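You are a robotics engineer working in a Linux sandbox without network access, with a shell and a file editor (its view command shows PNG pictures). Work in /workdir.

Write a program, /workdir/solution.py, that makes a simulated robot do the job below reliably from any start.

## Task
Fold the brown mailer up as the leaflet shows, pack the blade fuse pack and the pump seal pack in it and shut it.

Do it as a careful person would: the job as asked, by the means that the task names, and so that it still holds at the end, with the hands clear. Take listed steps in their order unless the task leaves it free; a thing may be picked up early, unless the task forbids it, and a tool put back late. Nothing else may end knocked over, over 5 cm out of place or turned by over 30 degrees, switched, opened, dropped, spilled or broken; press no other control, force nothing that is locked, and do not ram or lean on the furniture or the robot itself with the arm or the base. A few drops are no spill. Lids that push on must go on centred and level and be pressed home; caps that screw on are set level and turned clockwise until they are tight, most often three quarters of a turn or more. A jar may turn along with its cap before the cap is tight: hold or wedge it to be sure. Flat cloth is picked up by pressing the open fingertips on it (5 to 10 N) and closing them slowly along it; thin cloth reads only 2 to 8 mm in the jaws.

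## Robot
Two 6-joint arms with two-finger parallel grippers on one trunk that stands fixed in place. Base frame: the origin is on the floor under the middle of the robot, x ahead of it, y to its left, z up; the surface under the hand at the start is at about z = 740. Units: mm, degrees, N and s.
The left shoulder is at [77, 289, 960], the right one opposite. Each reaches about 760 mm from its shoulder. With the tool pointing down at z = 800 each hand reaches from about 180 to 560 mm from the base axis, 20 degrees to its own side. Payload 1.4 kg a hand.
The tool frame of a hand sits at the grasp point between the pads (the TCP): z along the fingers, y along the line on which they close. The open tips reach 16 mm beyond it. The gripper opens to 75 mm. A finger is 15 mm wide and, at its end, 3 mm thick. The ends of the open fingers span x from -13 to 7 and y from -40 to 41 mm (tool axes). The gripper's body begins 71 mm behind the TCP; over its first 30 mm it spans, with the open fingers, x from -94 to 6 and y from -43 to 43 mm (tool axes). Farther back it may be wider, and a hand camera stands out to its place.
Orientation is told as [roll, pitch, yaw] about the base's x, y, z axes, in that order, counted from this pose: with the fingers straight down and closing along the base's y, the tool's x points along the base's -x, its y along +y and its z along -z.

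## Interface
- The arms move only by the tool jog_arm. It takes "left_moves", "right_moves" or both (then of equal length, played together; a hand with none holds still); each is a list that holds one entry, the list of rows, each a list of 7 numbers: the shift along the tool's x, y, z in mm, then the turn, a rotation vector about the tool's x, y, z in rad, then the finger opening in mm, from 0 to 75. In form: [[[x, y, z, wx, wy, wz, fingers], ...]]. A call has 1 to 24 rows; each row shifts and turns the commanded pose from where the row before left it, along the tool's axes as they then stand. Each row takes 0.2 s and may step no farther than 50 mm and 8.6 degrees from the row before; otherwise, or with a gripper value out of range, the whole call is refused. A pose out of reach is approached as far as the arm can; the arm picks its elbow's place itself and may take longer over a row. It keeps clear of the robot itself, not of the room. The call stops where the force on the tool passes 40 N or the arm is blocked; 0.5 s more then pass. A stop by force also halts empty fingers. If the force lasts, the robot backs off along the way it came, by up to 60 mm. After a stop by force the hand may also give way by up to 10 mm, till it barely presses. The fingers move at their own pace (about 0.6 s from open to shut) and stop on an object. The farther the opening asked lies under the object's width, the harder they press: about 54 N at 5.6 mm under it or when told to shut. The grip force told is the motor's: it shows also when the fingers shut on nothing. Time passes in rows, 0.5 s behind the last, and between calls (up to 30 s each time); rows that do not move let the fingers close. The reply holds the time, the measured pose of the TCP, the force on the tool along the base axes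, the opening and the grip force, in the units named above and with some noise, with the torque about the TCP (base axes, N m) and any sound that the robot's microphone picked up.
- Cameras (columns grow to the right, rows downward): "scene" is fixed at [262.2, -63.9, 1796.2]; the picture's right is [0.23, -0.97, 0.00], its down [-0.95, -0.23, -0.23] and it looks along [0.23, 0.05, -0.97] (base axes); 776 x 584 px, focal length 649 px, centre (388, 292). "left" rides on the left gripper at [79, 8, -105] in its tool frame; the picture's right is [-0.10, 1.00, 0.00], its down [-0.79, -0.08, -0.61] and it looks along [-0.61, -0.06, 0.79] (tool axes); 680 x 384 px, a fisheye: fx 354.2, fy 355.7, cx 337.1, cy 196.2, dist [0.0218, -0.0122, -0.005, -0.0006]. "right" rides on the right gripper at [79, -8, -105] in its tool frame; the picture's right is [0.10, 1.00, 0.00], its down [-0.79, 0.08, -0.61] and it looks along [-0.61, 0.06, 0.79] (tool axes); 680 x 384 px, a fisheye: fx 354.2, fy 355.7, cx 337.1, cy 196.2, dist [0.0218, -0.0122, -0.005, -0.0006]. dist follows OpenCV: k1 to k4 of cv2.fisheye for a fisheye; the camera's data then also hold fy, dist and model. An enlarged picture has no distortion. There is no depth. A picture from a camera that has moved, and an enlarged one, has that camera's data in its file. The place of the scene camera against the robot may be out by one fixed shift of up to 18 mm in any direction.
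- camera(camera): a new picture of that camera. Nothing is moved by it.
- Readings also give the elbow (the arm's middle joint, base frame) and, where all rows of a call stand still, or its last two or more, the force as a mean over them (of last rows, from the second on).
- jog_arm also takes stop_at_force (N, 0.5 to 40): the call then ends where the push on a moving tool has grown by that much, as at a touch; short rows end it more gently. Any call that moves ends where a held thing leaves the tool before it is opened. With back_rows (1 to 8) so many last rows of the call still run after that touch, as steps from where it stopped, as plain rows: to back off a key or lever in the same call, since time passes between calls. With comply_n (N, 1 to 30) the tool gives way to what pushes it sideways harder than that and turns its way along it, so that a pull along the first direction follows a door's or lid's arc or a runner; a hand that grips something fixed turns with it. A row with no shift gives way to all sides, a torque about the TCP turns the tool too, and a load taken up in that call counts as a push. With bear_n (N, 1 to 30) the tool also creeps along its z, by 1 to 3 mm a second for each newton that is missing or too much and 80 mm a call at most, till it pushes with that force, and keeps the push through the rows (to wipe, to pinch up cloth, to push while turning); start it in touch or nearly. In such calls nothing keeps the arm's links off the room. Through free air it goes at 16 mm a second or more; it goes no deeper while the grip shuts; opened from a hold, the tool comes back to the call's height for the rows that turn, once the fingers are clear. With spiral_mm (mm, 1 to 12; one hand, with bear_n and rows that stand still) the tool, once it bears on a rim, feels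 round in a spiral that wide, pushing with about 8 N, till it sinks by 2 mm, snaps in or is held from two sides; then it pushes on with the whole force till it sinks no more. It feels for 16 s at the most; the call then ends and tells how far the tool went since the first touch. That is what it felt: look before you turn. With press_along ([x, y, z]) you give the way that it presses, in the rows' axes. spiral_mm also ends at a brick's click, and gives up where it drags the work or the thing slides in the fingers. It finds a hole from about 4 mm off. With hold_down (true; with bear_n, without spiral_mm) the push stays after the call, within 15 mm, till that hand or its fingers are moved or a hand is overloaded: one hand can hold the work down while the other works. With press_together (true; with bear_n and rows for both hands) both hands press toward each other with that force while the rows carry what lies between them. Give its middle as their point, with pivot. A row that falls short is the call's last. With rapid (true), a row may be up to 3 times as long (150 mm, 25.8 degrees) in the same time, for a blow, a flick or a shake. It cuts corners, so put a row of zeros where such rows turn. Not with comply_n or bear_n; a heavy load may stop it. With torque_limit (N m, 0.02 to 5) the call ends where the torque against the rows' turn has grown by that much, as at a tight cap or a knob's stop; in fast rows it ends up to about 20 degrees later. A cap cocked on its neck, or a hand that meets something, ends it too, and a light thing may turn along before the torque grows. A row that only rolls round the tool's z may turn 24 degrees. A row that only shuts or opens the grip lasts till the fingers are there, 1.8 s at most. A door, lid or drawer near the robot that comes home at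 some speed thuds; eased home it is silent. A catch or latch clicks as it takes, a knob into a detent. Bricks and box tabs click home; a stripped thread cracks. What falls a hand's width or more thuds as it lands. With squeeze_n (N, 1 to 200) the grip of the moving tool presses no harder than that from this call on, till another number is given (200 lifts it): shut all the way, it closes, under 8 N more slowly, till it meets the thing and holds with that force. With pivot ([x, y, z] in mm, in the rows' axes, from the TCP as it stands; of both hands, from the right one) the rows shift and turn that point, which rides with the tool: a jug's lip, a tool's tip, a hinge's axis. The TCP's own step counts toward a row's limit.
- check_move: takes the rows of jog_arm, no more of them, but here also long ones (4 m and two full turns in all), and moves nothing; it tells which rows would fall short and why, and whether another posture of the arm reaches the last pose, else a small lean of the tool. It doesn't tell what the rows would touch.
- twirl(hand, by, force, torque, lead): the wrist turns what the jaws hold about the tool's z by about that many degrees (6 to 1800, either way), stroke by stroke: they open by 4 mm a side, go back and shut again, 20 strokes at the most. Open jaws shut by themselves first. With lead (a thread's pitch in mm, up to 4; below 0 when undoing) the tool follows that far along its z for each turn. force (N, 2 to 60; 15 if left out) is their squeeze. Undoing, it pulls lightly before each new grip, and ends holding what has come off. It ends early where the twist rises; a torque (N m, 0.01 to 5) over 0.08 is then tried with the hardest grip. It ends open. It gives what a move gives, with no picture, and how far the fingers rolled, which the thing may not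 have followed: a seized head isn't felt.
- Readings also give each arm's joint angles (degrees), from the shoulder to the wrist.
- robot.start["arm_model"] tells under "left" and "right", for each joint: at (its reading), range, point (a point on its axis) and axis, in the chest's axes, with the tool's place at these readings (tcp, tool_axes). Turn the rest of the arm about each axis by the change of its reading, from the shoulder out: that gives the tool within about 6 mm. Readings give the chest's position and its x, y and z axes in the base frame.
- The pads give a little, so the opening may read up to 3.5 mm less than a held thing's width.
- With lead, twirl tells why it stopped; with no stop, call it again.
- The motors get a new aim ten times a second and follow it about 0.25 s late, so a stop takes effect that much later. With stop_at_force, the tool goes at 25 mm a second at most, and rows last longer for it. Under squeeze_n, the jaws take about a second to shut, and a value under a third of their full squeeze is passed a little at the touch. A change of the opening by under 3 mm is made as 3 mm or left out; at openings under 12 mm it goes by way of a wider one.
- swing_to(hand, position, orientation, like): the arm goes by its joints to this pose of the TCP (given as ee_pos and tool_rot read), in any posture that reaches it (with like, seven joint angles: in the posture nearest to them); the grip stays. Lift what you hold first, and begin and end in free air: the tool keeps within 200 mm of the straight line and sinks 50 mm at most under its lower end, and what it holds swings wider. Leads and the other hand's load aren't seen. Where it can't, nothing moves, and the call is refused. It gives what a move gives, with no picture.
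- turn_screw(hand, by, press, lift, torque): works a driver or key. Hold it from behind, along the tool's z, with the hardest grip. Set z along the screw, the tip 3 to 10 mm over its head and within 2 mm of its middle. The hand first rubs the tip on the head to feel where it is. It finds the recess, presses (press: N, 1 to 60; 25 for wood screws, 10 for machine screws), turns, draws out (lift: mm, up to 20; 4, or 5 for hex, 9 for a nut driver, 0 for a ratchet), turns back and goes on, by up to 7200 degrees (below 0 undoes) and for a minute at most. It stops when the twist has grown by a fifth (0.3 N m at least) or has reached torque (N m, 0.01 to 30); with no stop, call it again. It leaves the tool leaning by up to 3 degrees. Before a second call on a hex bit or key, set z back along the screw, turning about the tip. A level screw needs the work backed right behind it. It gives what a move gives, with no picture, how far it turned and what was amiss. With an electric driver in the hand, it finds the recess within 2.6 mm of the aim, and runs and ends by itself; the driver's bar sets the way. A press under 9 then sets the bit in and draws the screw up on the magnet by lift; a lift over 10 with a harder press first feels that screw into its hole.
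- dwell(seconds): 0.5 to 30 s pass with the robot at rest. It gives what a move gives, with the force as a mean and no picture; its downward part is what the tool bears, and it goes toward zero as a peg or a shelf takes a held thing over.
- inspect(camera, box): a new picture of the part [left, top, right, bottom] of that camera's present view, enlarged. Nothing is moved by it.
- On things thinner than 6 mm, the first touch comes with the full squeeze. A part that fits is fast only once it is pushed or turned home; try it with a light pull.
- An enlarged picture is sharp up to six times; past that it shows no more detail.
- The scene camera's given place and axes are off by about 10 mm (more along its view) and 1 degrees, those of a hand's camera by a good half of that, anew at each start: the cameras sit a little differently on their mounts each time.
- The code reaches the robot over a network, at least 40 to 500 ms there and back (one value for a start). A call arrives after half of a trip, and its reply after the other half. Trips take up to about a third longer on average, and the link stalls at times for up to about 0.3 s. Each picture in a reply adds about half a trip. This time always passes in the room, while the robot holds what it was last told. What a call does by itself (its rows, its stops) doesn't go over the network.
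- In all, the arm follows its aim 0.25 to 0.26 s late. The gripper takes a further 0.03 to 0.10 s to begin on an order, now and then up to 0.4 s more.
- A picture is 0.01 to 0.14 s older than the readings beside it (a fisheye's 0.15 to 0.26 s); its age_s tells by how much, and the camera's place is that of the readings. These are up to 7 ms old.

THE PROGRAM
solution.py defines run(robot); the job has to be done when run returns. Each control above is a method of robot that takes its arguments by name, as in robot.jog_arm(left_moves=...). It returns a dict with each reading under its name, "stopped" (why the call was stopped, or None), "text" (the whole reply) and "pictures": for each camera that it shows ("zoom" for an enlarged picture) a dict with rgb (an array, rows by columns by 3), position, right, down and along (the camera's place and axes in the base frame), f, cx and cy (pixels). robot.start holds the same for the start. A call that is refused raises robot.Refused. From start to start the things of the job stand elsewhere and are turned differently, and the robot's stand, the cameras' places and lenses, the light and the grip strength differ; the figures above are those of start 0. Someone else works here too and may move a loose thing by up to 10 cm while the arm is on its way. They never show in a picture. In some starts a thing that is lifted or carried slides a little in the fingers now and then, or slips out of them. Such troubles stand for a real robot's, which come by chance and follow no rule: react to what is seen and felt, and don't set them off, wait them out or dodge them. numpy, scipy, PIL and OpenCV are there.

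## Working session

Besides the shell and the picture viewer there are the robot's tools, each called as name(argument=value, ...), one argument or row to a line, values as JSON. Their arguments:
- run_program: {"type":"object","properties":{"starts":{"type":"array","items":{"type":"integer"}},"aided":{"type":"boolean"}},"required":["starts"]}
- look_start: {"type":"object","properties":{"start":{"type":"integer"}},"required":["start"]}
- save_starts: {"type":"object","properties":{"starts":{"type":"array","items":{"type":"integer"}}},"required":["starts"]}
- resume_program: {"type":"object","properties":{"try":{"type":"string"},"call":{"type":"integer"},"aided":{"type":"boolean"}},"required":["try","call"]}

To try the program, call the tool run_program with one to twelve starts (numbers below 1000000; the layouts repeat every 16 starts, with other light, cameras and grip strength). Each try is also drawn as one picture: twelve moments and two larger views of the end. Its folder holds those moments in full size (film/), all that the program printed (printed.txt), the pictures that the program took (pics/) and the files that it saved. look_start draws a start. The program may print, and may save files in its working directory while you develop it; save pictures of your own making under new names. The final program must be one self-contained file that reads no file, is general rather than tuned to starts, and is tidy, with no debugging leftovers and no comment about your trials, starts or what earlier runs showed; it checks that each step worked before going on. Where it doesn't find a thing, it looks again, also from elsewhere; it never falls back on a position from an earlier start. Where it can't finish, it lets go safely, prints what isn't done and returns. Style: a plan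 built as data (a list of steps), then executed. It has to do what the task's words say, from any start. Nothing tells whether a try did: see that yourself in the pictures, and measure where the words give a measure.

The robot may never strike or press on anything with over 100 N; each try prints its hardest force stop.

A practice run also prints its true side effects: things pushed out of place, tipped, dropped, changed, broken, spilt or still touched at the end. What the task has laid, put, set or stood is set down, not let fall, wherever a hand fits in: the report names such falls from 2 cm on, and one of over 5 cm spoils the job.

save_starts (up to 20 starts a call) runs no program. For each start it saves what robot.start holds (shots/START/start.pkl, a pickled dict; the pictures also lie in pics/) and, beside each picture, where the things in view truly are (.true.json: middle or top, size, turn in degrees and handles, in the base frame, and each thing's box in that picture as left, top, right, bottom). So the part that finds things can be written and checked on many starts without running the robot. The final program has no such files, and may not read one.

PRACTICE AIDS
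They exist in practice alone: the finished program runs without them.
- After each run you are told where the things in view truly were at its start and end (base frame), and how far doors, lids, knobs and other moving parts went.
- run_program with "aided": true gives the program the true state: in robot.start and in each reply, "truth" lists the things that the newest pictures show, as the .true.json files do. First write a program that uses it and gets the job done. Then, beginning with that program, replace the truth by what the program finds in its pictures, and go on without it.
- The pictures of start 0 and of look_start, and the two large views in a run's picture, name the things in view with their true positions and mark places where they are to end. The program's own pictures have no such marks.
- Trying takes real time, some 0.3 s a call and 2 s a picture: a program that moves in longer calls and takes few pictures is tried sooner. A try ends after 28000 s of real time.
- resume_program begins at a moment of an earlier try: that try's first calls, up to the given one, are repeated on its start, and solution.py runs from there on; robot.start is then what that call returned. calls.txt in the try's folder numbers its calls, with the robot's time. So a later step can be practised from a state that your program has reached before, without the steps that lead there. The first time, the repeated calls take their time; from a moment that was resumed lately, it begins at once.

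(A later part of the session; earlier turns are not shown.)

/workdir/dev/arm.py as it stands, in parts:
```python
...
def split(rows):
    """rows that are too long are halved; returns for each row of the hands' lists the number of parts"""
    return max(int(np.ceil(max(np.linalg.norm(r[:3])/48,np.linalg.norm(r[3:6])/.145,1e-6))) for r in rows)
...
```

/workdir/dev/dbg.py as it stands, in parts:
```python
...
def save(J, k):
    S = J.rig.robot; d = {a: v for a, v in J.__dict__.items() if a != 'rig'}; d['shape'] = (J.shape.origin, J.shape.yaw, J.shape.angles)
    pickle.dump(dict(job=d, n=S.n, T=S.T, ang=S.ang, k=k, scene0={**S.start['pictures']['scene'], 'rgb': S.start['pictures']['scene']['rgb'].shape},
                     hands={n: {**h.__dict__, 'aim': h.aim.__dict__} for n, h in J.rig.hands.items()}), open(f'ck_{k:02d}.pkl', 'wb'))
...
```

```bash
cd /workdir; ls runs | tail -15; ls runs/085_start103 runs/085_start103/pics | head -120; cat runs/085_start103/printed.txt
```

```text
084_start43
084_start45
084_start46
085_start100
085_start101
085_start102
085_start103
085_start104
085_start105
085_start106
085_start107
085_start108
085_start109
085_start110
085_start111
runs/085_start103:
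calls.txt
film
film.png
pics
printed.txt
solution.py

runs/085_start103/pics:
000_left.json
000_left.png
000_right.json
000_right.png
000_scene.json
000_scene.png
002_scene.json
002_scene.png
003_left.json
003_left.png
004_right.json
004_right.png
005_zoom.json
005_zoom.png
008_left.json
008_left.png
010_left.json
010_left.png
013_left.json
013_left.png
015_left.json
015_left.png
018_left.json
018_left.png
021_left.json
021_left.png
023_left.json
023_left.png
026_scene.json
026_scene.png
027_left.json
027_left.png
028_right.json
028_right.png
029_zoom.json
029_zoom.png
032_left.json
032_left.png
035_left.json
035_left.png
037_left.json
037_left.png
040_left.json
040_left.png
043_left.json
043_left.png
045_left.json
045_left.png
048_scene.json
048_scene.png
049_left.json
049_left.png
050_right.json
050_right.png
051_zoom.json
051_zoom.png
054_left.json
054_left.png
056_left.json
056_left.png
059_left.json
059_left.png
061_left.json
061_left.png
064_left.json
064_left.png
067_left.json
067_left.png
070_left.json
070_left.png
072_left.json
072_left.png
075_scene.json
075_scene.png
076_left.json
076_left.png
077_right.json
077_right.png
078_zoom.json
078_zoom.png
081_left.json
081_left.png
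083_left.json
083_left.png
086_left.json
086_left.png
088_left.json
088_left.png
091_left.json
091_left.png
093_left.json
093_left.png
096_left.json
096_left.png
098_left.json
098_left.png
Stopped: could not find the blank.
Not done: find the blank; clear the blade fuse pack away; clear the pump seal pack away; slide the blank to the middle; calibrate the arms there; square the blank; lift the front and back walls; fold the back wall up; fold the front wall up; straighten the back wall; fold the right back ear in; straighten the front wall; fold the right front ear in; straighten the back wall; fold the left back ear in; straighten the front wall; fold the left front ear in; straighten the back wall; lift the right side; roll the right side wall in; lock the right side wall; lean the lid back; lift the left side; roll the left side wall in; lock the left side wall; pack the blade fuse pack; pack the pump seal pack; crease the left wing; fold the left wing; crease the right wing; fold the right wing; fold the tuck flap; tilt the lid; shut the lid.
```

View /workdir/runs/085_start103/film.png

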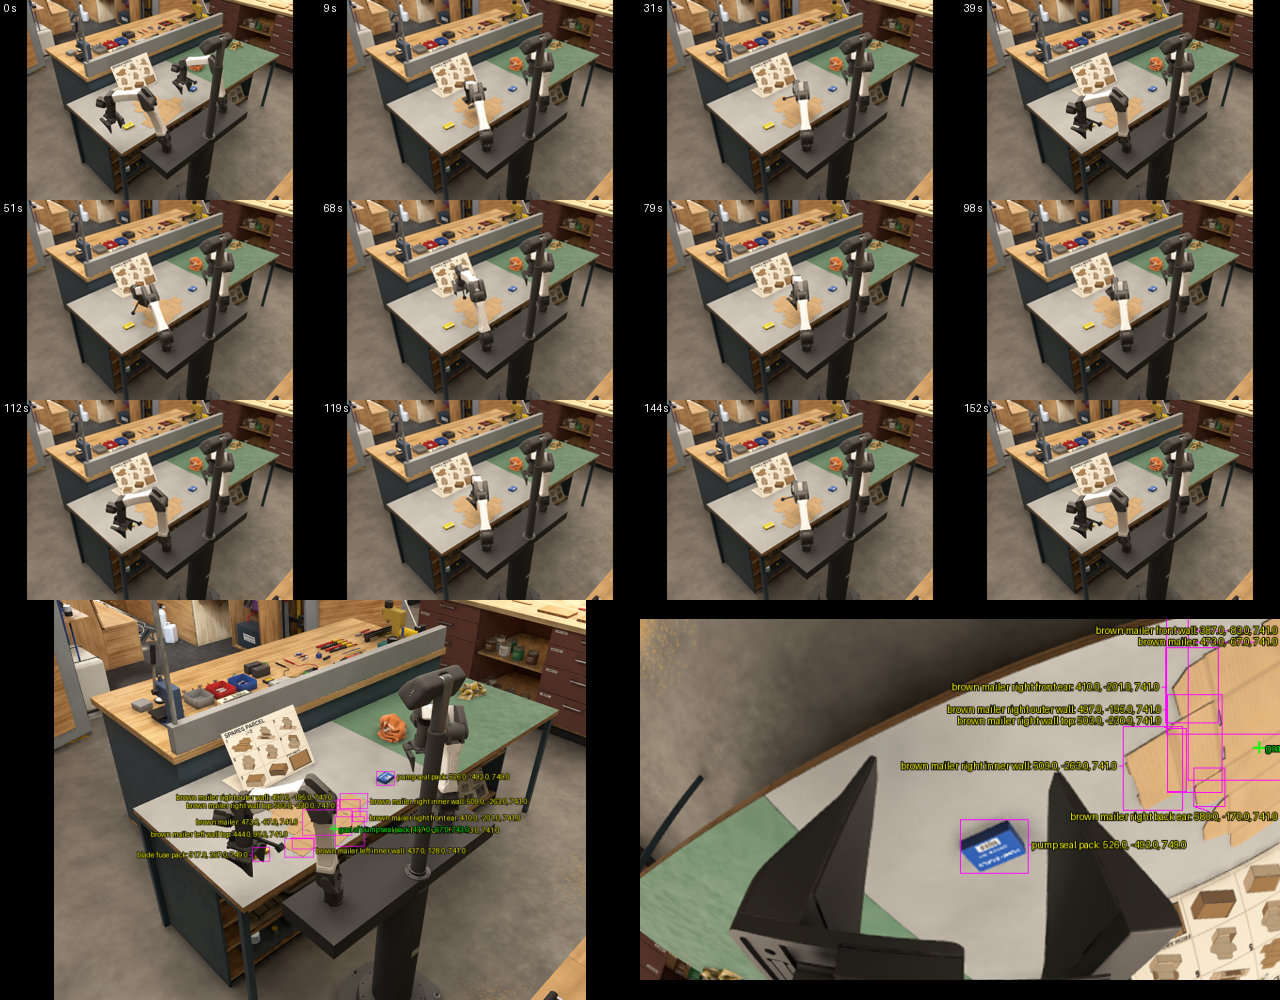

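```bash
cd /workdir; cat dev/p5_base.py
```

```text
# ---------------------------------------------------------------- moves in the mailer's frame

class Way:
    """A hand's path in the mailer's frame, given as for the right hand. What a waypoint omits stays as it was."""

    def __init__(self, job, name):
        self.name, self.hand, self.aims = name, job.rig.hands[name], []
        self.origin, self.M = job.shape.origin, rotz(job.shape.yaw)
        self.flip = vec(self.hand.side, 1, 1)

    def local(self, aim):
        return self.flip * (self.M.T @ (aim.tip - self.origin))

    def tip(self, finger=None):
        """Where the fingertip has really got to."""
        return self.local(self.hand.here(self.hand.aim.finger if finger is None else finger * self.hand.side))

    def settle(self):
        """Take the place where the fingertip rests as its aim."""
        self.hand.aim.tip = self.hand.here(self.hand.aim.finger).tip
        return self

    def arc(self, hinge, out, radius, angles, force=0.0, thrust=0.0, pace=None, lean=None, up=UP):
        """Swing the fingertip about a crease, pushing along the swing with force and toward the crease with thrust."""
        for angle in angles:
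            radial, ahead = cos(angle) * out + sin(angle) * up, cos(angle) * up - sin(angle) * out
            self.to(hinge + radius * radial, lean and lean(angle), push=force * ahead - thrust * radial, pace=pace)
        return self

    def to(self, tip=None, lean=None, gap=None, finger=None, push=None, pace=None, by=(0, 0, 0)):
        last = self.aims[-1] if self.aims else self.hand.aim
        last = last.by_finger(last.finger if finger is None else finger * self.hand.side)
        tip = (self.local(last) if tip is None else np.array(tip, float)) + by
        self.aims.append(Aim(self.origin + self.M @ (self.flip * tip),
                             last.R if lean is None else self.M @ attitude(self.hand.side, *lean),
                             last.gap if gap is None else gap, last.finger,
                             last.push if push is None else self.M @ (self.flip * push), pace or last.pace))
        return self


FAST, STEADY, GENTLE, SLOW, CREEP = 200, 60, 40, 25, 10    # mm/s
NONE = (0, 0, 0)
RIGHT, BACK = vec(1, 0, 0), vec(0, 1, 0)
WATCH = (    # fingertips and leans from which a free hand looks at the mailer
    ((230, -34, 233), (25, 13, 24)), ((250, 95, 215), (46, 10, 14)), ((215, -30, 165), (75, 38, 0)))
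SURVEY = (    # fingertip, lean and opening for the views that calibrate an arm
    ((60, -20, 110), (0, 0, 0), 75), ((30, 10, 70), (-78, 11, 0), 75), ((130, 60, 70), (-25, 42, 8), 75),
    ((150, -10, 60), (78, 45, 0), 0), ((100, -60, 60), (62, 20, 26), 0), ((70, 60, 80), (0, 9, 38), 0),
    ((30, 20, 60), (125, 35, 5), 0), ((60, 40, 90), (22, 11, -11), 75), (*WATCH[0], 75))
HOLDS = {    # fingertip, lean, opening and height of approach for holding the mailer still
    'back wall': ((45, 102, 0), (90, 35, -12), 0, 50),
    'side flap': ((180, 0, 0), (90, 43, 0), 64, 50),
    'front wall': ((52, -56.5, 49), (90, 50, 0), 36, 45),
}


class Bench:
    """The hands, what is known of the mailer, and the looks and moves that many steps share."""

    def __init__(self, robot):
        self.rig = Rig(robot)
        self.shape = Shape(vec(400, 0, TABLE), -90, dict.fromkeys(NAMES[1:], 0.0))
        self.scene = np.zeros(3), np.eye(3)    # shift and turn that correct the scene camera's given pose
        self.home = None                       # where the mailer is to stand for the work
        self.holder = self.held = None
        self.locked = set()                    # the sides whose walls have clicked home

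    def is_home(self, slack=1):
        off = np.abs((self.shape.origin - self.home) / (5, 10, 1)).max()
        return off < slack and abs(self.shape.yaw + 90) < 3 * slack

    def way(self, name):
        return Way(self, name)

    def run(self, *ways, **options):
        paths = {way.name: way.aims for way in ways}
        for way in ways:
            way.aims = []
        return self.rig.move(paths, **options)

    def follow(self, way, limit=2.0, patience=0):
        """Go waypoint by waypoint, adding to the push what it takes to keep the fingertip on its path.
        patience: so many more times it tries for a waypoint that it falls short of."""
        extra, path, way.aims = np.zeros(3), way.aims, []
        for aim in path:
            planned = aim.push
            for _ in range(1 + patience):
                aim.push = planned + extra
                if not self.rig.move({way.name: [aim]}):
                    return False
                short = aim.tip - way.hand.here(aim.finger).tip
                extra = extra + 0.09 * short
                extra *= limit / max(limit, np.linalg.norm(extra))
                if short[2] < -18 or np.linalg.norm(short) > 25:
                    return False
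                if np.linalg.norm(short) < 4.5:
                    break
        return True

    def park(self, *names):
        paths = {}
        for name in names:
            hand = self.rig.hands[name]
            above = vec(*hand.aim.tip[:2], max(hand.aim.tip[2], TABLE + 150))
            R = rotz(-90 - 25 * hand.side) @ attitude(hand.side, 0)
            paths[name] = [Aim(above, hand.aim.R, hand.aim.gap, hand.aim.finger, pace=FAST),
                           Aim((280, -430 * hand.side, TABLE + 185), R, hand.aim.gap, pace=FAST)]
        self.rig.move(paths)

    def view(self, camera, enlarged=False):
        hands = self.rig.hands
        balls = np.concatenate([hand.balls(name != camera) for name, hand in hands.items()])
        if camera != 'scene':
            return View(self.rig.picture(camera), *hands[camera].camera(), balls)
        box, whole = None, self.rig.robot.start['pictures']['scene']
        if enlarged:
            place, axes = camera_pose(whole)
            pixels = project(whole, (self.shape.points - place - self.scene[0]) @ self.scene[1] @ axes)
            size = whole['rgb'].shape[1::-1]
            box = [int(v) for v in np.r_[np.maximum(pixels.min(0) - 35, 0), np.minimum(pixels.max(0) + 35, size)]]
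        picture = self.rig.picture(camera, box)
        place, axes = camera_pose(picture)
        return View(picture, place + self.scene[0], self.scene[1] @ axes, balls)

    def measure(self, views, expected):
        """Fit the mailer to these views; expected gives the likely angles of the creases just worked on.
        None if it does not fit, else how clearly the views tell those angles."""
        shape = Shape(self.shape.origin, self.shape.yaw, {**self.shape.angles, **expected})
        play = {name: 6 if name in expected or name in LARGE and angle > 15 else 1.5
                for name, angle in shape.angles.items()}
        fixed = [f'{side} {part}' for side in self.locked
                 for part in ('outer', 'top', 'inner', 'front ear', 'back ear')]
        for name in fixed + ['front', 'back'] * (len(self.locked) == 2):
            shape, play[name] = shape.folded(name, 90), 0.01
        for searching in (False, True):
            if searching:
                shape = search([self.view('scene'), *views[1:]], shape, shape.yaw + np.arange(-48, 49, 4))
            fit, leads = shape, {}
            doubted = [name for name in NAMES
                       if name not in fixed and (name in expected or searching and name in LARGE)]
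            for _ in range(2):
                rough = fit = settle(views, fit, play)
                for name in doubted:
                    fit, leads[name] = scan(views, fit, name)
                if all(abs(fit.angles[name] - rough.angles[name]) < 15 for name in leads):
                    break
            fit, borne_out = refine(views, fit, play, (6, 4, 3))
            if borne_out:
                self.shape = fit
                hidden = ('tuck',) * int(fit.angles['lid'] > ENTRY)
                return min((leads[name] for name in expected if name in leads and name not in hidden), default=99)
        return None

    def squared(self, name, tip, lean, gap):
        """An aim near the mailer, as if that lay square to the robot."""
        side, M = SIDE[name], rotz(-90)
        return Aim(self.shape.origin + M @ (vec(side, 1, 1) * tip), M @ attitude(side, *lean), gap, pace=FAST)

    def see(self, expected=None):
        """Measure the mailer with the scene camera and the free hands; these look from more sides while in doubt."""
        free, views, lead = [name for name in SIDE if name != self.holder], [], None
        for tip, lean in WATCH:
            aims = {name: self.squared(name, tip, lean, self.rig.hands[name].aim.gap) for name in free}
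            paths = {name: [aim] * 3 for name, aim in aims.items()
                     if np.linalg.norm(aim.tip - self.rig.hands[name].aim.tip) > 25}
            if paths:
                self.rig.move(paths)
            views = [self.view('scene', True), *views[1:], *map(self.view, free)]
            lead = self.measure(views, expected or {})
            if lead is not None and lead > 5:
                break
        if lead is None:
            raise Failed('the mailer does not look as it should')

    def find_blank(self):
        """Search the table for the flat blank, with the scene camera and the hands' cameras."""
        self.park(*SIDE)
        views = [self.view(camera) for camera in ('scene', *SIDE)]
        self.shape = search(views[:1], self.shape, np.arange(-180, 180, 4))
        if views[0].clear(self.shape.points).mean() < 0.5:
            self.shape = search(views, self.shape, np.arange(-180, 180, 4))

    def survey(self):
        """Look at the flat blank from many sides with each hand, and calibrate the arms and the scene camera on it."""
        self.find_blank()
        origin, M = self.shape.origin, rotz(self.shape.yaw)
        scene = self.view('scene', True)
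        scene_fit = fit_flat(scene, origin, M)
        views, tips = {}, {}
        for name, hand in self.rig.hands.items():
            views[name], images = [], {0: [], 75: []}
            for tip, lean, gap in SURVEY:
                aim = self.squared(name, tip, lean, gap)
                aims = [Aim(aim.tip + (dx, -hand.side * dy, 0), aim.R, gap, pace=FAST)
                        for dx, dy in ((0, 0), (30, 0), (-30, 0), (0, 50), (60, 0), (-50, 50), (60, 60), (100, 30))]
                aims = [aim for aim in aims if aim.margin(hand.side) > 7]
                if aims:
                    self.rig.move({name: aims[:1] * 4})
                    view = self.view(name)
                    images[gap].append(view.picture['rgb'])
                    fit = fit_flat(view, origin, M)
                    if fit:
                        views[name].append((hand.q, hand.heading, *fit))
            if len(views[name]) < 5 or not all(images.values()):
                return False
            tips[name] = view.picture, np.r_[finger_tips(images[75], 2), finger_tips(images[0], 1)]
        origin, yaw, error = calibrate(list(self.rig.hands.values()), views, tips, origin, self.shape.yaw)
        self.shape = Shape(origin, yaw, self.shape.angles)
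        if scene_fit:
            place, axes = camera_pose(scene.picture)
            self.scene = origin + rotz(yaw) @ scene_fit[0] - place, rotz(yaw) @ scene_fit[1] @ axes.T
        return error < 1.5 and self.measure([self.view(camera, True) for camera in ('scene', *SIDE)], {}) is not None

    def press(self, way, spot, lean, gap, height, force=22):
        """Set the fingertips down on the card and bear on it."""
        way.to(spot, lean, gap, 0, NONE, FAST, UP * height).to(spot, pace=STEADY, by=UP * 10).to(spot, pace=SLOW)
        self.run(way)
        self.run(way.to(way.tip() - UP * 2, push=-UP * force))

    def release(self, way, height=60):
        way.to(way.tip(), push=-UP * 2).to(by=UP * 8, push=NONE, pace=SLOW).to(by=UP * (height - 8), pace=FAST)
        self.run(way)

    def steer(self, name, push):
        """Bring the mailer back to its place with the hand that has hold of it."""
        way = self.way(name)
        tip, R = way.tip(), way.M.T @ way.hand.aim.R
        self.shape = Shape(self.home, -90, self.shape.angles)
        way = self.way(name).to(push=push).to(tip, pace=GENTLE)
        way.aims[-1].R = way.M @ R
        self.run(way.to().to())

    def hold(self, name, part):
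        """Hold the mailer still by this part with this hand, and see where it then stands."""
        spot, lean, gap, height = HOLDS[part]
        for tries in itertools.count():
            if self.holder and not self.is_home(5):
                self.steer(self.holder, -10 * UP)
            elif (self.holder, self.held) == (name, part) and np.linalg.norm(self.way(name).tip(0) - spot) < 14:
                return
            if tries == 3:
                raise Failed(f'the {name} hand gets no hold on the {part}')
            if self.holder:
                self.let_go()
                self.see()
            if part != 'front wall' and not self.is_home(5):
                self.go_home()
            way = self.way(name)
            if part == 'front wall':
                way.to((170, -70, 130), lean, gap, 0, NONE, FAST).to(spot, by=(8, 0, height)).to(spot, pace=STEADY)
                self.run(way.to().to())
                self.rig.grip(name, 0, 40)
                if not self.is_home(2):
                    self.steer(name, NONE)
                way = self.way(name)
                self.run(way.to(way.tip(), push=-UP * 19))
            else:
                self.press(way, spot, lean, gap, height)
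            self.holder, self.held = name, part
            self.see()

    def let_go(self):
        """Take the holding hand off the mailer."""
        if not self.holder:
            return
        way, (_, _, gap, height) = self.way(self.holder), HOLDS[self.held]
        if self.held == 'front wall':
            self.run(way.to(way.tip(), push=NONE))
            self.rig.grip(way.name, gap)
            self.run(way.to(by=(8, 0, height), pace=STEADY).to((170, -70, 130), pace=FAST))
        else:
            self.release(way, height)
        self.holder = self.held = None

    def catch(self, way, crease, edge, leans, gap, finger):
        """Draw the pad of an open finger against a flat edge and ease that edge up, twice, to get a good purchase.
        Gives the middle and the radius of the arc on which the fingertip can now lift it."""
        out = unit(edge - crease)
        for lean, height, angles in zip(leans, (50, 10), ((0, 1, 2.5, 6, 3), (0, 1.5))):
            way.to(edge + 6 * out + UP * height, lean, gap, finger, NONE, FAST).to(by=UP * (8 - height), pace=STEADY)
            self.run(way.to(by=UP * -9, pace=CREEP))
            table = way.tip()[2]
            for force in (3, 6, 8):
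                if force < 8 or (way.tip() - edge) @ out > 5:
                    self.run(way.to(edge + UP * (table - 2), push=-force * out))
            radius = (way.settle().tip() - crease) @ out
            hinge = way.tip() - radius * out
            for angle in angles:
                self.run(way.arc(hinge, out, radius, [angle], 0.04 * angle, 3.3, 15))
            if height > 10:
                self.run(way.to(by=9 * out, push=NONE))
        return hinge, radius

    def drag(self, origin, yaw):
        """Slide the mailer to this pose under a fingertip of each hand."""
        force, ways, start = 8, [self.way(name) for name in SIDE], self.shape
        across = rotz(-90 - (start.yaw + yaw) / 2) @ vec(112 if start.angles['back'] < 20 else 180, 0, 0)
        for way in ways:
            way.to(way.flip * across * way.hand.side + UP * 90, None, 0, 0, NONE, FAST)
            way.aims[-1].R = rotz(-90) @ attitude(way.hand.side, 80, 28, 8)
            way.to(by=UP * -78, pace=STEADY).to(by=UP * -12, pace=SLOW)
        self.run(*ways)
        self.run(*[way.to(way.tip() - UP * 2, push=-UP * force) for way in ways])
        paths = {way.name: [way.hand.aim] for way in ways}
        for way in ways:
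            spot, path = way.flip * way.tip() - UP * 2, paths[way.name]
            for t in np.linspace(0, 1, 7)[1:]:
                tip = start.origin + t * (origin - start.origin) + rotz(start.yaw + t * (yaw - start.yaw)) @ spot
                path.append(Aim(tip, path[0].R, 0, 0, force * (0.4 * unit(tip - path[-1].tip) - UP), STEADY))
            path[-1].tip += min(6, np.linalg.norm(path[-1].tip - path[0].tip)) * unit(path[-1].tip - path[-2].tip)
        self.rig.move(paths)
        for _ in range(2):
            self.rig.move({name: [Aim(hand.aim.tip + (paths[name][-1].tip - hand.here().tip) * vec(1, 1, 0),
                                      hand.aim.R, 0, 0, hand.aim.push, SLOW)] for name, hand in self.rig.hands.items()})
        self.shape = Shape(origin, yaw, start.angles)
        ways = [self.way(name) for name in SIDE]
        for way in ways:
            way.to(way.tip() - UP * 2, push=-UP * force).to(push=NONE)
            way.to(by=UP * 10, pace=SLOW).to(by=UP * 80, pace=FAST)
        self.run(*ways)

    def go_home(self):
        far = np.linalg.norm(self.shape.origin - self.home) > 40
        self.drag(self.home, self.shape.yaw + np.clip(-90 - self.shape.yaw, -35, 35) * (not far))
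        self.see()
```

```bash
cd /workdir; cat dev/p4_vision.py; head -30 runs/085_start103/calls.txt | cut -c1-200
```

```text
# ---------------------------------------------------------------- seeing the flat blank

def flat_rim():
    """Points on the outline of the flat blank, and the outward direction at each."""
    outlines = [np.float32(panel[3]) for panel in PANELS.values()]
    points, normals = [], []
    for outline in outlines:
        for a, b in zip(outline, np.roll(outline, -1, 0)):
            length = np.linalg.norm(b - a)
            out, count = vec(b[1] - a[1], a[0] - b[0]) / length, int(np.ceil(length / 5))
            for t in (np.arange(count) + 0.5) / count if length > 4 else ():
                p = a + (b - a) * t
                if all(cv2.pointPolygonTest(other, tuple(map(float, p + out * d)), False) < 0
                       for other in outlines for d in (2, 5, 9)):
                    points.append([*p, CARD])
                    normals.append([*out, 0])
    return np.array(points), np.array(normals)


RIM, RIM_OUT = flat_rim()


def fit_flat(view, origin, M):
    """The camera's place and axes in the frame of the flat blank, fitted to its outline; None if that does not fit."""
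    picture, clear = view.picture, view.clear(origin + RIM @ M.T)
    place, axes = M.T @ (view.place - origin), M.T @ view.axes
    image = cv2.GaussianBlur(picture['rgb'].astype('f'), (0, 0), 0.7)
    brown, light = image[..., 0] - image[..., 2], image.mean(2)
    for reach in (45, 30, 18, 10, 6, 4, 3):
        seen = project(picture, (RIM - place) @ axes)
        along = project(picture, (RIM + np.cross(UP, RIM_OUT) - place) @ axes) - seen
        out = np.c_[-along[:, 1], along[:, 0]] / np.linalg.norm(along, axis=1, keepdims=True)
        steps = np.arange(-reach - 5, reach + 5.1, 0.5)
        x, y = np.moveaxis((seen[:, None] + steps[:, None] * out[:, None]).astype('f'), -1, 0)
        colour, lit = cv2.remap(brown, x, y, 1, borderValue=np.nan), cv2.remap(light, x, y, 1) > 70
        drop = np.nan_to_num((colour[:, 8:-12] - colour[:, 12:-8]) * lit[:, 20:] * lit[:, :-20])
        steps = steps[10:-10]
        best = np.argmax(drop * (1 - 0.3 * np.abs(steps) / reach), 1)
        found = np.flatnonzero(clear & (drop[np.arange(len(best)), best] > 10) & (best > 0) & (best < len(steps) - 1))
        if len(found) < 30:
            return None
        a, b, c = (drop[found, best[found] + k] for k in (-1, 0, 1))
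        shift = steps[best[found]] + 0.25 * np.clip((a - c) / (a - 2 * b + c - 1e-6), -1, 1)
        edge = seen[found] + out[found] * shift[:, None]

        def misfit(z):
            moved = project(picture, (RIM[found] - place - z[:3]) @ rot(z[3:] / 150) @ axes)
            return np.r_[((moved - edge) * out[found]).sum(1), z * 0.01 * reach]

        fit = least_squares(misfit, np.zeros(6), loss='cauchy', f_scale=reach / 5)
        place, axes = place + fit.x[:3], rot(fit.x[3:] / 150) @ axes
    errors = np.abs(fit.fun[:-6])
    return (place, axes) if np.median(errors) < 0.45 and (errors < 1).sum() > 70 else None


def finger_tips(images, count):
    """Pixels of the fingertips: the tops of what is dark in all of these pictures."""
    left, top, zoom = 170, 90, 4
    light = np.max([image.mean(2) for image in images], 0)[top:230, left:520].astype('f')
    light = cv2.resize(cv2.GaussianBlur(light, (0, 0), 0.6), None, fx=zoom, fy=zoom, interpolation=cv2.INTER_CUBIC)
    level = cv2.threshold(np.clip(light, 0, 255).astype(np.uint8), 0, 255, cv2.THRESH_OTSU)[0]
    _, labels, stats, _ = cv2.connectedComponentsWithStats((light < level).astype(np.uint8))
    tips = []
    for label in 1 + np.argsort(-stats[1:, 4])[:count]:
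        y, x = np.nonzero(labels == label)
        end = (y >= y.min() + zoom) & (y <= y.min() + 3 * zoom)
        tips.append([(x[end].mean() + 0.5) / zoom - 0.5 + left, (y.min() + 0.5) / zoom - 0.5 + top])
    return np.array(sorted(tips))


def calibrate(hands, views, tips, origin, yaw):
    """Fit each arm's joint errors and camera mount, and the blank's pose, to views of the blank.
    views: for each hand a list of (joint angles, heading, camera place and axes in the blank's frame)."""
    corners = np.array([[6.5, -39, 16], [6.5, 39, 16], [6.5, 0, 16]])
    spread = np.r_[1, 1.5, 1.5, 2.5, 2, 3, [8] * 3, [0.5] * 3, 0.08, 0.12, 0.3, 0.5, 0.08]
    usual = np.array([np.r_[np.zeros(6), hand.mount[0], np.zeros(3), SAG[1:5], SLACK[0]] for hand in hands])
    tip = vec(1, 0, 16)

    def adopt(z):
        for hand, x in zip(hands, z[3:].reshape(len(hands), -1)):
            hand.offset, hand.lens = x[:6], (x[6:9], rot(np.radians(x[9:12])) @ hand.mount[1])
            hand.sag, hand.slack = np.r_[0, x[12:16], 0], np.r_[x[16], SLACK[1:]]

    def misfit(z):
        adopt(z)
        M, errors = rotz(z[2]), []
        for hand in hands:
            for q, heading, place, axes in views[hand.name]:
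                p, R = forward_kinematics(hand.side, q + hand.flex(q, heading))[:2]
                seen = M @ axes @ hand.lens[1].T
                errors += [p + R @ tip - vec(*z[:2], TABLE) - M @ place - seen @ (tip - hand.lens[0]),
                           3 * np.degrees(rotvec(R @ seen.T))]
        for hand in hands:
            picture, pixels = tips[hand.name]
            errors.append(2 * (project(picture, (corners - hand.lens[0]) @ hand.lens[1]) - pixels).ravel())
        return np.concatenate(errors + [(0.5 * (z[3:].reshape(usual.shape) - usual) / spread).ravel()])

    fit = least_squares(misfit, np.r_[origin[:2], yaw, usual.ravel()], loss='soft_l1', f_scale=1.5)
    adopt(fit.x)
    for hand in hands:
        hand.aim = hand.here()
    error = np.sqrt(np.mean(fit.fun[:6 * sum(map(len, views.values()))] ** 2))
    return vec(*fit.x[:2], TABLE), fit.x[2], error
1 2.3 s jog_arm
2 2.5 s camera
3 3.1 s camera
4 3.6 s camera
5 5.1 s inspect
6 9.4 s jog_arm
7 9.6 s camera
8 13.3 s jog_arm
9 13.6 s camera
10 18.2 s jog_arm
11 18.4 s camera
12 21.1 s jog_arm
13 21.4 s camera
14 24.8 s jog_arm
15 25.1 s camera
16 30.5 s jog_arm
17 30.8 s camera
18 35.3 s jog_arm
19 35.6 s camera
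20 38.6 s jog_arm
21 38.9 s camera
22 39.4 s camera
23 39.9 s camera
24 41.5 s inspect
25 45.8 s jog_arm
26 46.1 s camera
27 51.0 s jog_arm
28 51.2 s camera
29 53.9 s jog_arm
30 54.1 s camera
```

```bash
cd /workdir; python3 - <<'E'
from PIL import Image
import glob
fs=sorted(glob.glob('runs/085_start103/pics/0[0-2]*.png'))
fs=[f for f in fs if int(f.split('/')[-1][:3]) in (2,5,8,10,13,15,18,21,23)]
W=Image.new('RGB',(680*3,400*3))
for i,f in enumerate(fs):
    im=Image.open(f); im.thumbnail((680,400)); W.paste(im,(680*(i%3),400*(i//3)))
W.save('/tmp/m.png'); print(fs)
E
cat dev/p4b_see.py; cat runs/085_start103/pics/008_left.json
```

```text
['runs/085_start103/pics/002_scene.png', 'runs/085_start103/pics/005_zoom.png', 'runs/085_start103/pics/008_left.png', 'runs/085_start103/pics/010_left.png', 'runs/085_start103/pics/013_left.png', 'runs/085_start103/pics/015_left.png', 'runs/085_start103/pics/018_left.png', 'runs/085_start103/pics/021_left.png', 'runs/085_start103/pics/023_left.png']


# ---------------------------------------------------------------- seeing the mailer at any stage

NAMES = list(PANELS)
MOVES_WITH = np.eye(len(NAMES), dtype=bool)    # [a, b]: panel b swings on the crease of panel a
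for _name in NAMES[1:]:
    MOVES_WITH[:, NAMES.index(_name)] |= MOVES_WITH[:, NAMES.index(PANELS[_name][0])]
CHART = np.full((600, 600), -1, np.int32)      # the panel at each millimetre of the flat blank
for _name in NAMES:
    cv2.fillPoly(CHART, [np.int32(np.round(PANELS[_name][3])) + 300], NAMES.index(_name))


def edge_marks():
    """Marks along the edges of all panels: for each its panel, its point and the direction of the edge."""
    marks = []
    for index, name in enumerate(NAMES):
        outline = np.array(PANELS[name][3], float)
        for a, b in zip(outline, np.roll(outline, -1, 0)):
            count = round(np.linalg.norm(b - a) / 5.5)
            marks += [(index, *(a + (b - a) * (k + 0.5) / count), CARD / 2, *unit(b - a), 0) for k in range(count)]
    marks = np.array(marks)
    return marks[:, 0].astype(int), marks[:, 1:4], marks[:, 4:]


MARK_PANEL, MARK_POINT, MARK_ALONG = edge_marks()


class Shape:
    """The mailer in the base frame: where it stands and how far each crease is folded."""

    def __init__(self, origin, yaw, angles):
        self.origin, self.yaw, self.angles = origin, yaw, angles
        M, frames = rotz(yaw), panel_frames(angles)
        self.R = np.array([M @ frames[name][0] for name in NAMES])
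        self.t = np.array([origin + M @ frames[name][1] for name in NAMES])
        self.points = np.einsum('nij,nj->ni', self.R[MARK_PANEL], MARK_POINT) + self.t[MARK_PANEL]

    def folded(self, name, angle):
        return Shape(self.origin, self.yaw, {**self.angles, name: angle})

    def cast(self, eye, points):
        """The first panel on the line of sight to each point (-1: none), and how far beyond the point it lies."""
        start = np.einsum('pji,pj->pi', self.R, eye - self.t)[:, None]
        rays = (points - eye) @ self.R
        reach = (CARD / 2 - start[..., 2]) / (rays[..., 2] + 1e-9)
        hits = start[..., :2] + reach[..., None] * rays[..., :2]
        u, v = np.moveaxis(np.clip(hits + 300.5, 0, 599).astype(int), -1, 0)
        reach[(CHART[v, u] != np.arange(len(NAMES))[:, None]) | (reach < 0)] = np.inf
        first = reach.min(0)
        return np.where(first < np.inf, reach.argmin(0), -1), (first - 1) * np.linalg.norm(points - eye, axis=1)

    def motions(self, panels, points):
        """How these points move for each mm along x and y, each degree of yaw and each degree of every crease."""
        columns = [np.broadcast_to(axis, points.shape) for axis in np.eye(3)[:2]]
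        columns.append(np.radians(np.cross(UP, points - self.origin)))
        for k, name in enumerate(NAMES[1:], 1):
            crease, axis = self.R[k] @ vec(*PANELS[name][1], CARD / 2) + self.t[k], self.R[k] @ vec(*PANELS[name][2], 0)
            columns.append(np.radians(np.cross(axis, points - crease)) * MOVES_WITH[k, panels, None])
        return np.stack(columns, -1)


class View:
    """A picture, the true pose of its camera, and the balls that stand for the arms in it."""

    def __init__(self, picture, place, axes, balls):
        self.picture, self.place, self.axes, self.balls = picture, place, axes, balls
        rgb = cv2.GaussianBlur(picture['rgb'].astype('f'), (0, 0), 0.8) + 3
        pale = rgb[(rgb.min(2) > 0.75 * rgb.max(2)) & (rgb.max(2) > 80) & (rgb.max(2) < 250)]
        if len(pale) > 2000:
            rgb /= np.median(pale / pale.mean(1, keepdims=True), 0)
        self.hsv = cv2.cvtColor(rgb, cv2.COLOR_RGB2HSV)
        hue, saturation = self.hsv[..., 0], self.hsv[..., 1]
        self.card = np.clip((saturation - 0.16) / 0.2, 0, 1) * np.clip(np.minimum(hue - 12, 46 - hue) / 5, 0, 1)
        self.light = np.log(rgb.mean(2))

    def sample(self, image, points):
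        """The image's values where it shows these points; nan outside it."""
        pixels = project(self.picture, (points - self.place) @ self.axes).astype('f')
        rows = pixels.reshape(len(pixels), -1, 2)
        values = cv2.remap(image, rows[..., 0], rows[..., 1], cv2.INTER_LINEAR, borderValue=(np.nan,) * 3)
        return values.reshape(pixels.shape[:-1] + image.shape[2:])

    def clear(self, points):
        """Which points lie in the picture with no arm before them."""
        rays, centres = points - self.place, self.balls[:, :3] - self.place
        length = np.linalg.norm(rays, axis=-1, keepdims=True)
        along = rays / length @ centres.T
        hidden = ((centres ** 2).sum(1) - along ** 2 < self.balls[:, 3] ** 2) & (along > 0) & (along < length + 15)
        return ~hidden.any(-1) & np.isfinite(self.sample(self.light, points))

    def edges(self, shape, reach):
        """For each mark on an edge that should show: the mark, the direction across the edge, whether it is on the
        outline, and for each step across how well the picture shows an edge there (1: well)."""
        points, along = shape.points, np.einsum('nij,nj->ni', shape.R[MARK_PANEL], MARK_ALONG)
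        sight = (points - self.place) / np.linalg.norm(points - self.place, axis=1, keepdims=True)
        across = np.cross(along, sight)
        length = np.linalg.norm(across, axis=1, keepdims=True)
        across /= length + 1e-9
        normals = shape.R[:, :, 2]
        across *= np.sign((normals[MARK_PANEL] * sight).sum(1, keepdims=True))
        panel, beyond = (part.reshape(3, -1) for part in shape.cast(
            self.place, np.concatenate([points - 3 * across, points, points + 4 * across])))
        outline = panel[2] < 0
        step = np.abs((normals[panel[0]] * normals[panel[2]]).sum(1)) < 0.85
        with np.errstate(invalid='ignore'):
            step |= beyond[2] - beyond[0] > 25
        marks = np.flatnonzero((panel[0] == MARK_PANEL) & (beyond[1] > -5) & (outline | step) & (length[:, 0] > 0.35))
        marks = marks[self.clear(points[marks])] if len(marks) else marks
        points, along, across, outline = (part[marks] for part in (points, along, across, outline))
        steps = np.arange(-reach - 1.5, reach + 1.6, 0.5)
        if not len(marks):
            return marks, across, outline, np.zeros((0, len(steps) - 6))
        thick = np.abs((normals[MARK_PANEL[marks]] * across).sum(1)) * CARD / 2 * outline
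        comb = (points[:, None, None] + across[:, None, None] * (thick[:, None] + steps)[:, :, None, None]
                + along[:, None, None] * vec(-2, 0, 2)[:, None])
        card, light = (self.sample(image, comb).mean(2) for image in (self.card, self.light))
        drop = (card[:, :-6] + card[:, 1:-5] + card[:, 2:-4] - card[:, 4:-2] - card[:, 5:-1] - card[:, 6:]) / 2
        change = np.abs(light[:, 1:-5] + light[:, 2:-4] - light[:, 4:-2] - light[:, 5:-1]) / 0.4
        return marks, across, outline, np.nan_to_num(np.where(outline[:, None], drop, change))

    def agreement(self, shapes):
        """How much of the picture each of these shapes explains, by its edges and by the card that it covers."""
        sight = shapes[0].origin + UP * 50 - self.place
        first, steps = unit(np.cross(sight, (1, 0, 0))), np.arange(-294, 295, 7) / np.linalg.norm(sight)
        turns = steps[:, None, None] * first + steps[:, None] * np.cross(unit(sight), first)
        ends = self.place + Rotation.from_rotvec(turns.reshape(-1, 3)).apply(sight)
        gain = np.nan_to_num(2 * self.sample(self.card, ends) - 1)
        ends, gain = ends[gain != 0], gain[gain != 0]
        beyond = np.array([shape.cast(self.place, ends)[1] for shape in shapes])
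        depth = beyond.min(0)
        telling = (depth < np.inf) & (beyond.max(0) == np.inf)
        rays = ends[telling] - self.place
        if telling.any():
            telling[telling] = self.clear(ends[telling] + rays * depth[telling, None] / np.linalg.norm(sight))
        edges = [(np.minimum(self.edges(shape, 3)[3].max(1), 1) - 0.55).sum() for shape in shapes]
        return 0.35 * (np.isfinite(beyond[:, telling]) @ gain[telling]) + edges

    def support(self, shape):
        """How many marks on the shape's outline the picture bears out, and how many it should."""
        marks, _, outline, strength = self.edges(shape, 3)
        sight = shape.points[marks] - self.place
        outline &= np.abs((shape.R[MARK_PANEL[marks], :, 2] * sight).sum(1)) > 0.18 * np.linalg.norm(sight, axis=1)
        return (strength[outline].max(1) > 0.5).sum(), outline.sum()


def scan(views, shape, name):
    """The shape with this crease at the angle that suits the views best, and its lead over quite different angles."""
    angles = np.arange(-5, {'lid': 91, 'tuck': 131}.get(name, 111), 5)
    shapes = [shape.folded(name, angle) for angle in angles]
    if 'inner' in name:
        shapes = [trial.folded(PANELS[name][0], 0.75 * trial.angles[name]) for trial in shapes]
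    if name in ('lid', 'tuck'):
        shapes = [trial.folded('tuck', min(104, 180 - trial.angles['lid'])) if trial.angles['lid'] > ENTRY else trial
                  for trial in shapes]
    scores = sum(view.agreement(shapes) for view in views)
    best = np.argmax(scores - 0.06 * np.abs(angles - shape.angles[name]))
    return shapes[best], scores[best] - scores[np.abs(angles - angles[best]) > 17].max()


def refine(views, shape, play, reaches):
    """Fit the shape to the edges in the views; play tells by how many degrees each crease may be off.
    Also whether the views bear the result out."""
    spread = np.r_[15, 15, 6, [play.get(name, 0.01) for name in NAMES[1:]], [0.8] * 3 * len(views)]
    count, total = len(NAMES) + 2, np.zeros(len(spread))
    places = [view.place for view in views]
    for reach in reaches:
        rows, gaps, trust = [], [], []
        for k, view in enumerate(views):
            marks, across, outline, strength = view.edges(shape, reach)
            steps = np.arange(-reach, reach + 0.1, 0.5)
            appeal = np.where(outline[:, None], strength, np.sqrt(np.abs(strength)))
            best = np.argmax(appeal * (1 - 0.3 * np.abs(steps) / reach), 1)
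            row = np.zeros((len(marks), len(spread)))
            row[:, :count] = np.einsum('ni,nik->nk', across, shape.motions(MARK_PANEL[marks], shape.points[marks]))
            row[:, count + 3 * k:count + 3 * k + 3] = -across
            rows.append(row)
            gaps.append(steps[best])
            trust.append((strength[np.arange(len(best)), best] > 0.5) * np.where(outline, 0.3, 0.08))
        rows, gaps, trust = map(np.concatenate, (rows, gaps, trust))
        change = np.zeros(len(spread))
        for scale in np.geomspace(reach / 2, 0.6 + reach / 8, 8):
            weighted = rows.T * trust / (1 + ((gaps - rows @ change) / scale) ** 2) ** 2
            change = np.linalg.solve(weighted @ rows + np.diag(spread ** -2), weighted @ gaps - total / spread ** 2)
        total += change
        shape = Shape(shape.origin + vec(*change[:2], 0), shape.yaw + change[2],
                      {name: shape.angles.get(name, 0) + more for name, more in zip(NAMES[1:], change[3:])})
        for view, more in zip(views, change[count:].reshape(-1, 3)):
            view.place = view.place + more
    found, due = np.sum([view.support(shape) for view in views], 0)
    for view, place in zip(views, places):
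        view.place = place
    return shape, found > max(60, 0.62 * due)


def settle(views, shape, play):
    """Fit the shape roughly, and anew from where that puts it for as long as it moves."""
    for _ in range(4):
        fit = refine(views, shape, play, (14, 8, 4))[0]
        if np.linalg.norm(fit.origin - shape.origin) + 2 * abs(fit.yaw - shape.yaw) < 6:
            break
        shape = Shape(fit.origin, fit.yaw, shape.angles)
    return fit


# ---------------------------------------------------------------- searching the table

def table_grid(x, y, step, height=0.0):
    return np.stack(np.meshgrid(np.arange(*x, step), np.arange(*y, step), [TABLE + height], indexing='ij'), -1)[:, :, 0]


def search(views, shape, yaws):
    """Move the shape to the place, and the one of these yaws, at which it covers most of the card in view."""
    step, half = 5, 70
    grid = table_grid((-150, 1000), (-750, 750), step)
    scores = np.zeros((len(yaws), grid.shape[0] - 2 * half, grid.shape[1] - 2 * half))
    for view in views:
        card = np.nan_to_num((2 * view.sample(view.card, grid) - 1) * view.clear(grid)).astype('f')
        for score, yaw in zip(scores, yaws):
            trial, stamp = Shape(shape.origin, yaw, shape.angles), np.zeros((2 * half + 1,) * 2, 'f')
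            for R, t, panel in zip(trial.R, trial.t, PANELS.values()):
                rays = np.array(panel[3]) @ R[:, :2].T + t - view.place
                shadow = view.place + rays * (TABLE - view.place[2]) / np.minimum(rays[:, 2:], -20) - shape.origin
                cv2.fillPoly(stamp, [np.int32(np.round(shadow[:, 1::-1] / step + half))], 1)
            score += cv2.matchTemplate(card, stamp, cv2.TM_CCORR)
    turn, row, column = np.unravel_index(scores.argmax(), scores.shape)
    return Shape(grid[row + half, column + half], yaws[turn], shape.angles)


def table_front(views):
    """The x of the table's front edge: where the pale top begins."""
    grid, votes = table_grid((90, 420), (-440, 440), 2.0), 0
    for view in views:
        grey = view.clear(grid) & (view.sample(view.hsv, grid)[..., 1] < 0.25)
        light = np.where(grey, view.sample(view.light, grid), np.nan)
        rise = light[4:] - light[:-4]
        votes += np.nansum(np.clip(rise, 0, 0.5) * (light[4:] > np.nanmedian(light[-40:]) - 0.3), 1)
    return grid[2 + np.argmax(np.convolve(votes, [1, 2, 3, 2, 1], 'same')), 0, 0]


PACKS = {'blade fuse pack': ((43, 70), (80, 48, 18)), 'pump seal pack': ((205, 255), (70, 52, 19))}    # hues, size


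def pack_colour(view, name, least=0.2):
    """Where the picture has the pack's hue and at least this saturation."""
    (low, high), (hue, saturation, value) = PACKS[name][0], np.moveaxis(view.hsv, -1, 0)
    return ((hue > low) & (hue < high) & (saturation > least) & (saturation * value > 6 + 50 * least)).astype('f')


def find_pack(view, name):
    """The middle of the pack's base and the heading of its long side, if the view shows the whole of it."""
    length, width, height = PACKS[name][1]
    grids = [table_grid((130, 700), (-700, 600), 1.5, level) for level in (0, height)]
    for least in (0.2, 0.1, 0.045):    # glare may pale its top
        hulls, colour = [], pack_colour(view, name, least)
        for grid in grids:
            mask = cv2.morphologyEx(np.uint8(view.sample(colour, grid) > 0.5), cv2.MORPH_CLOSE, np.ones((7, 7)))
            contours = cv2.findContours(mask, cv2.RETR_EXTERNAL, cv2.CHAIN_APPROX_SIMPLE)[0]
            hulls.append([cv2.convexHull(line).astype('f') * 1.5 for line in contours if cv2.contourArea(line) > 700])
        for base, top in itertools.product(*hulls):
            area, common = cv2.intersectConvexConvex(base, top)
            if area > 0.75 * length * width:
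                (y, x), sides, turn = cv2.minAreaRect(common)
                if np.abs(np.sort(sides) - (width, length)).max() < 8:
                    return grids[0][0, 0] + (x, y, 0), -turn + 90 * (sides[0] > sides[1])
    return None
{"position": [474.8, -57.7, 950.1], "right": [-0.9498, 0.3039, -0.0749], "down": [0.2393, 0.8591, 0.4525], "along": [0.2018, 0.4117, -0.8887], "f": 354.2, "cx": 337.1, "cy": 196.2, "fy": 355.7, "dist": [0.0218, -0.0122, -0.005, -0.0006], "model": "fisheye", "age_s": 0.214}
```

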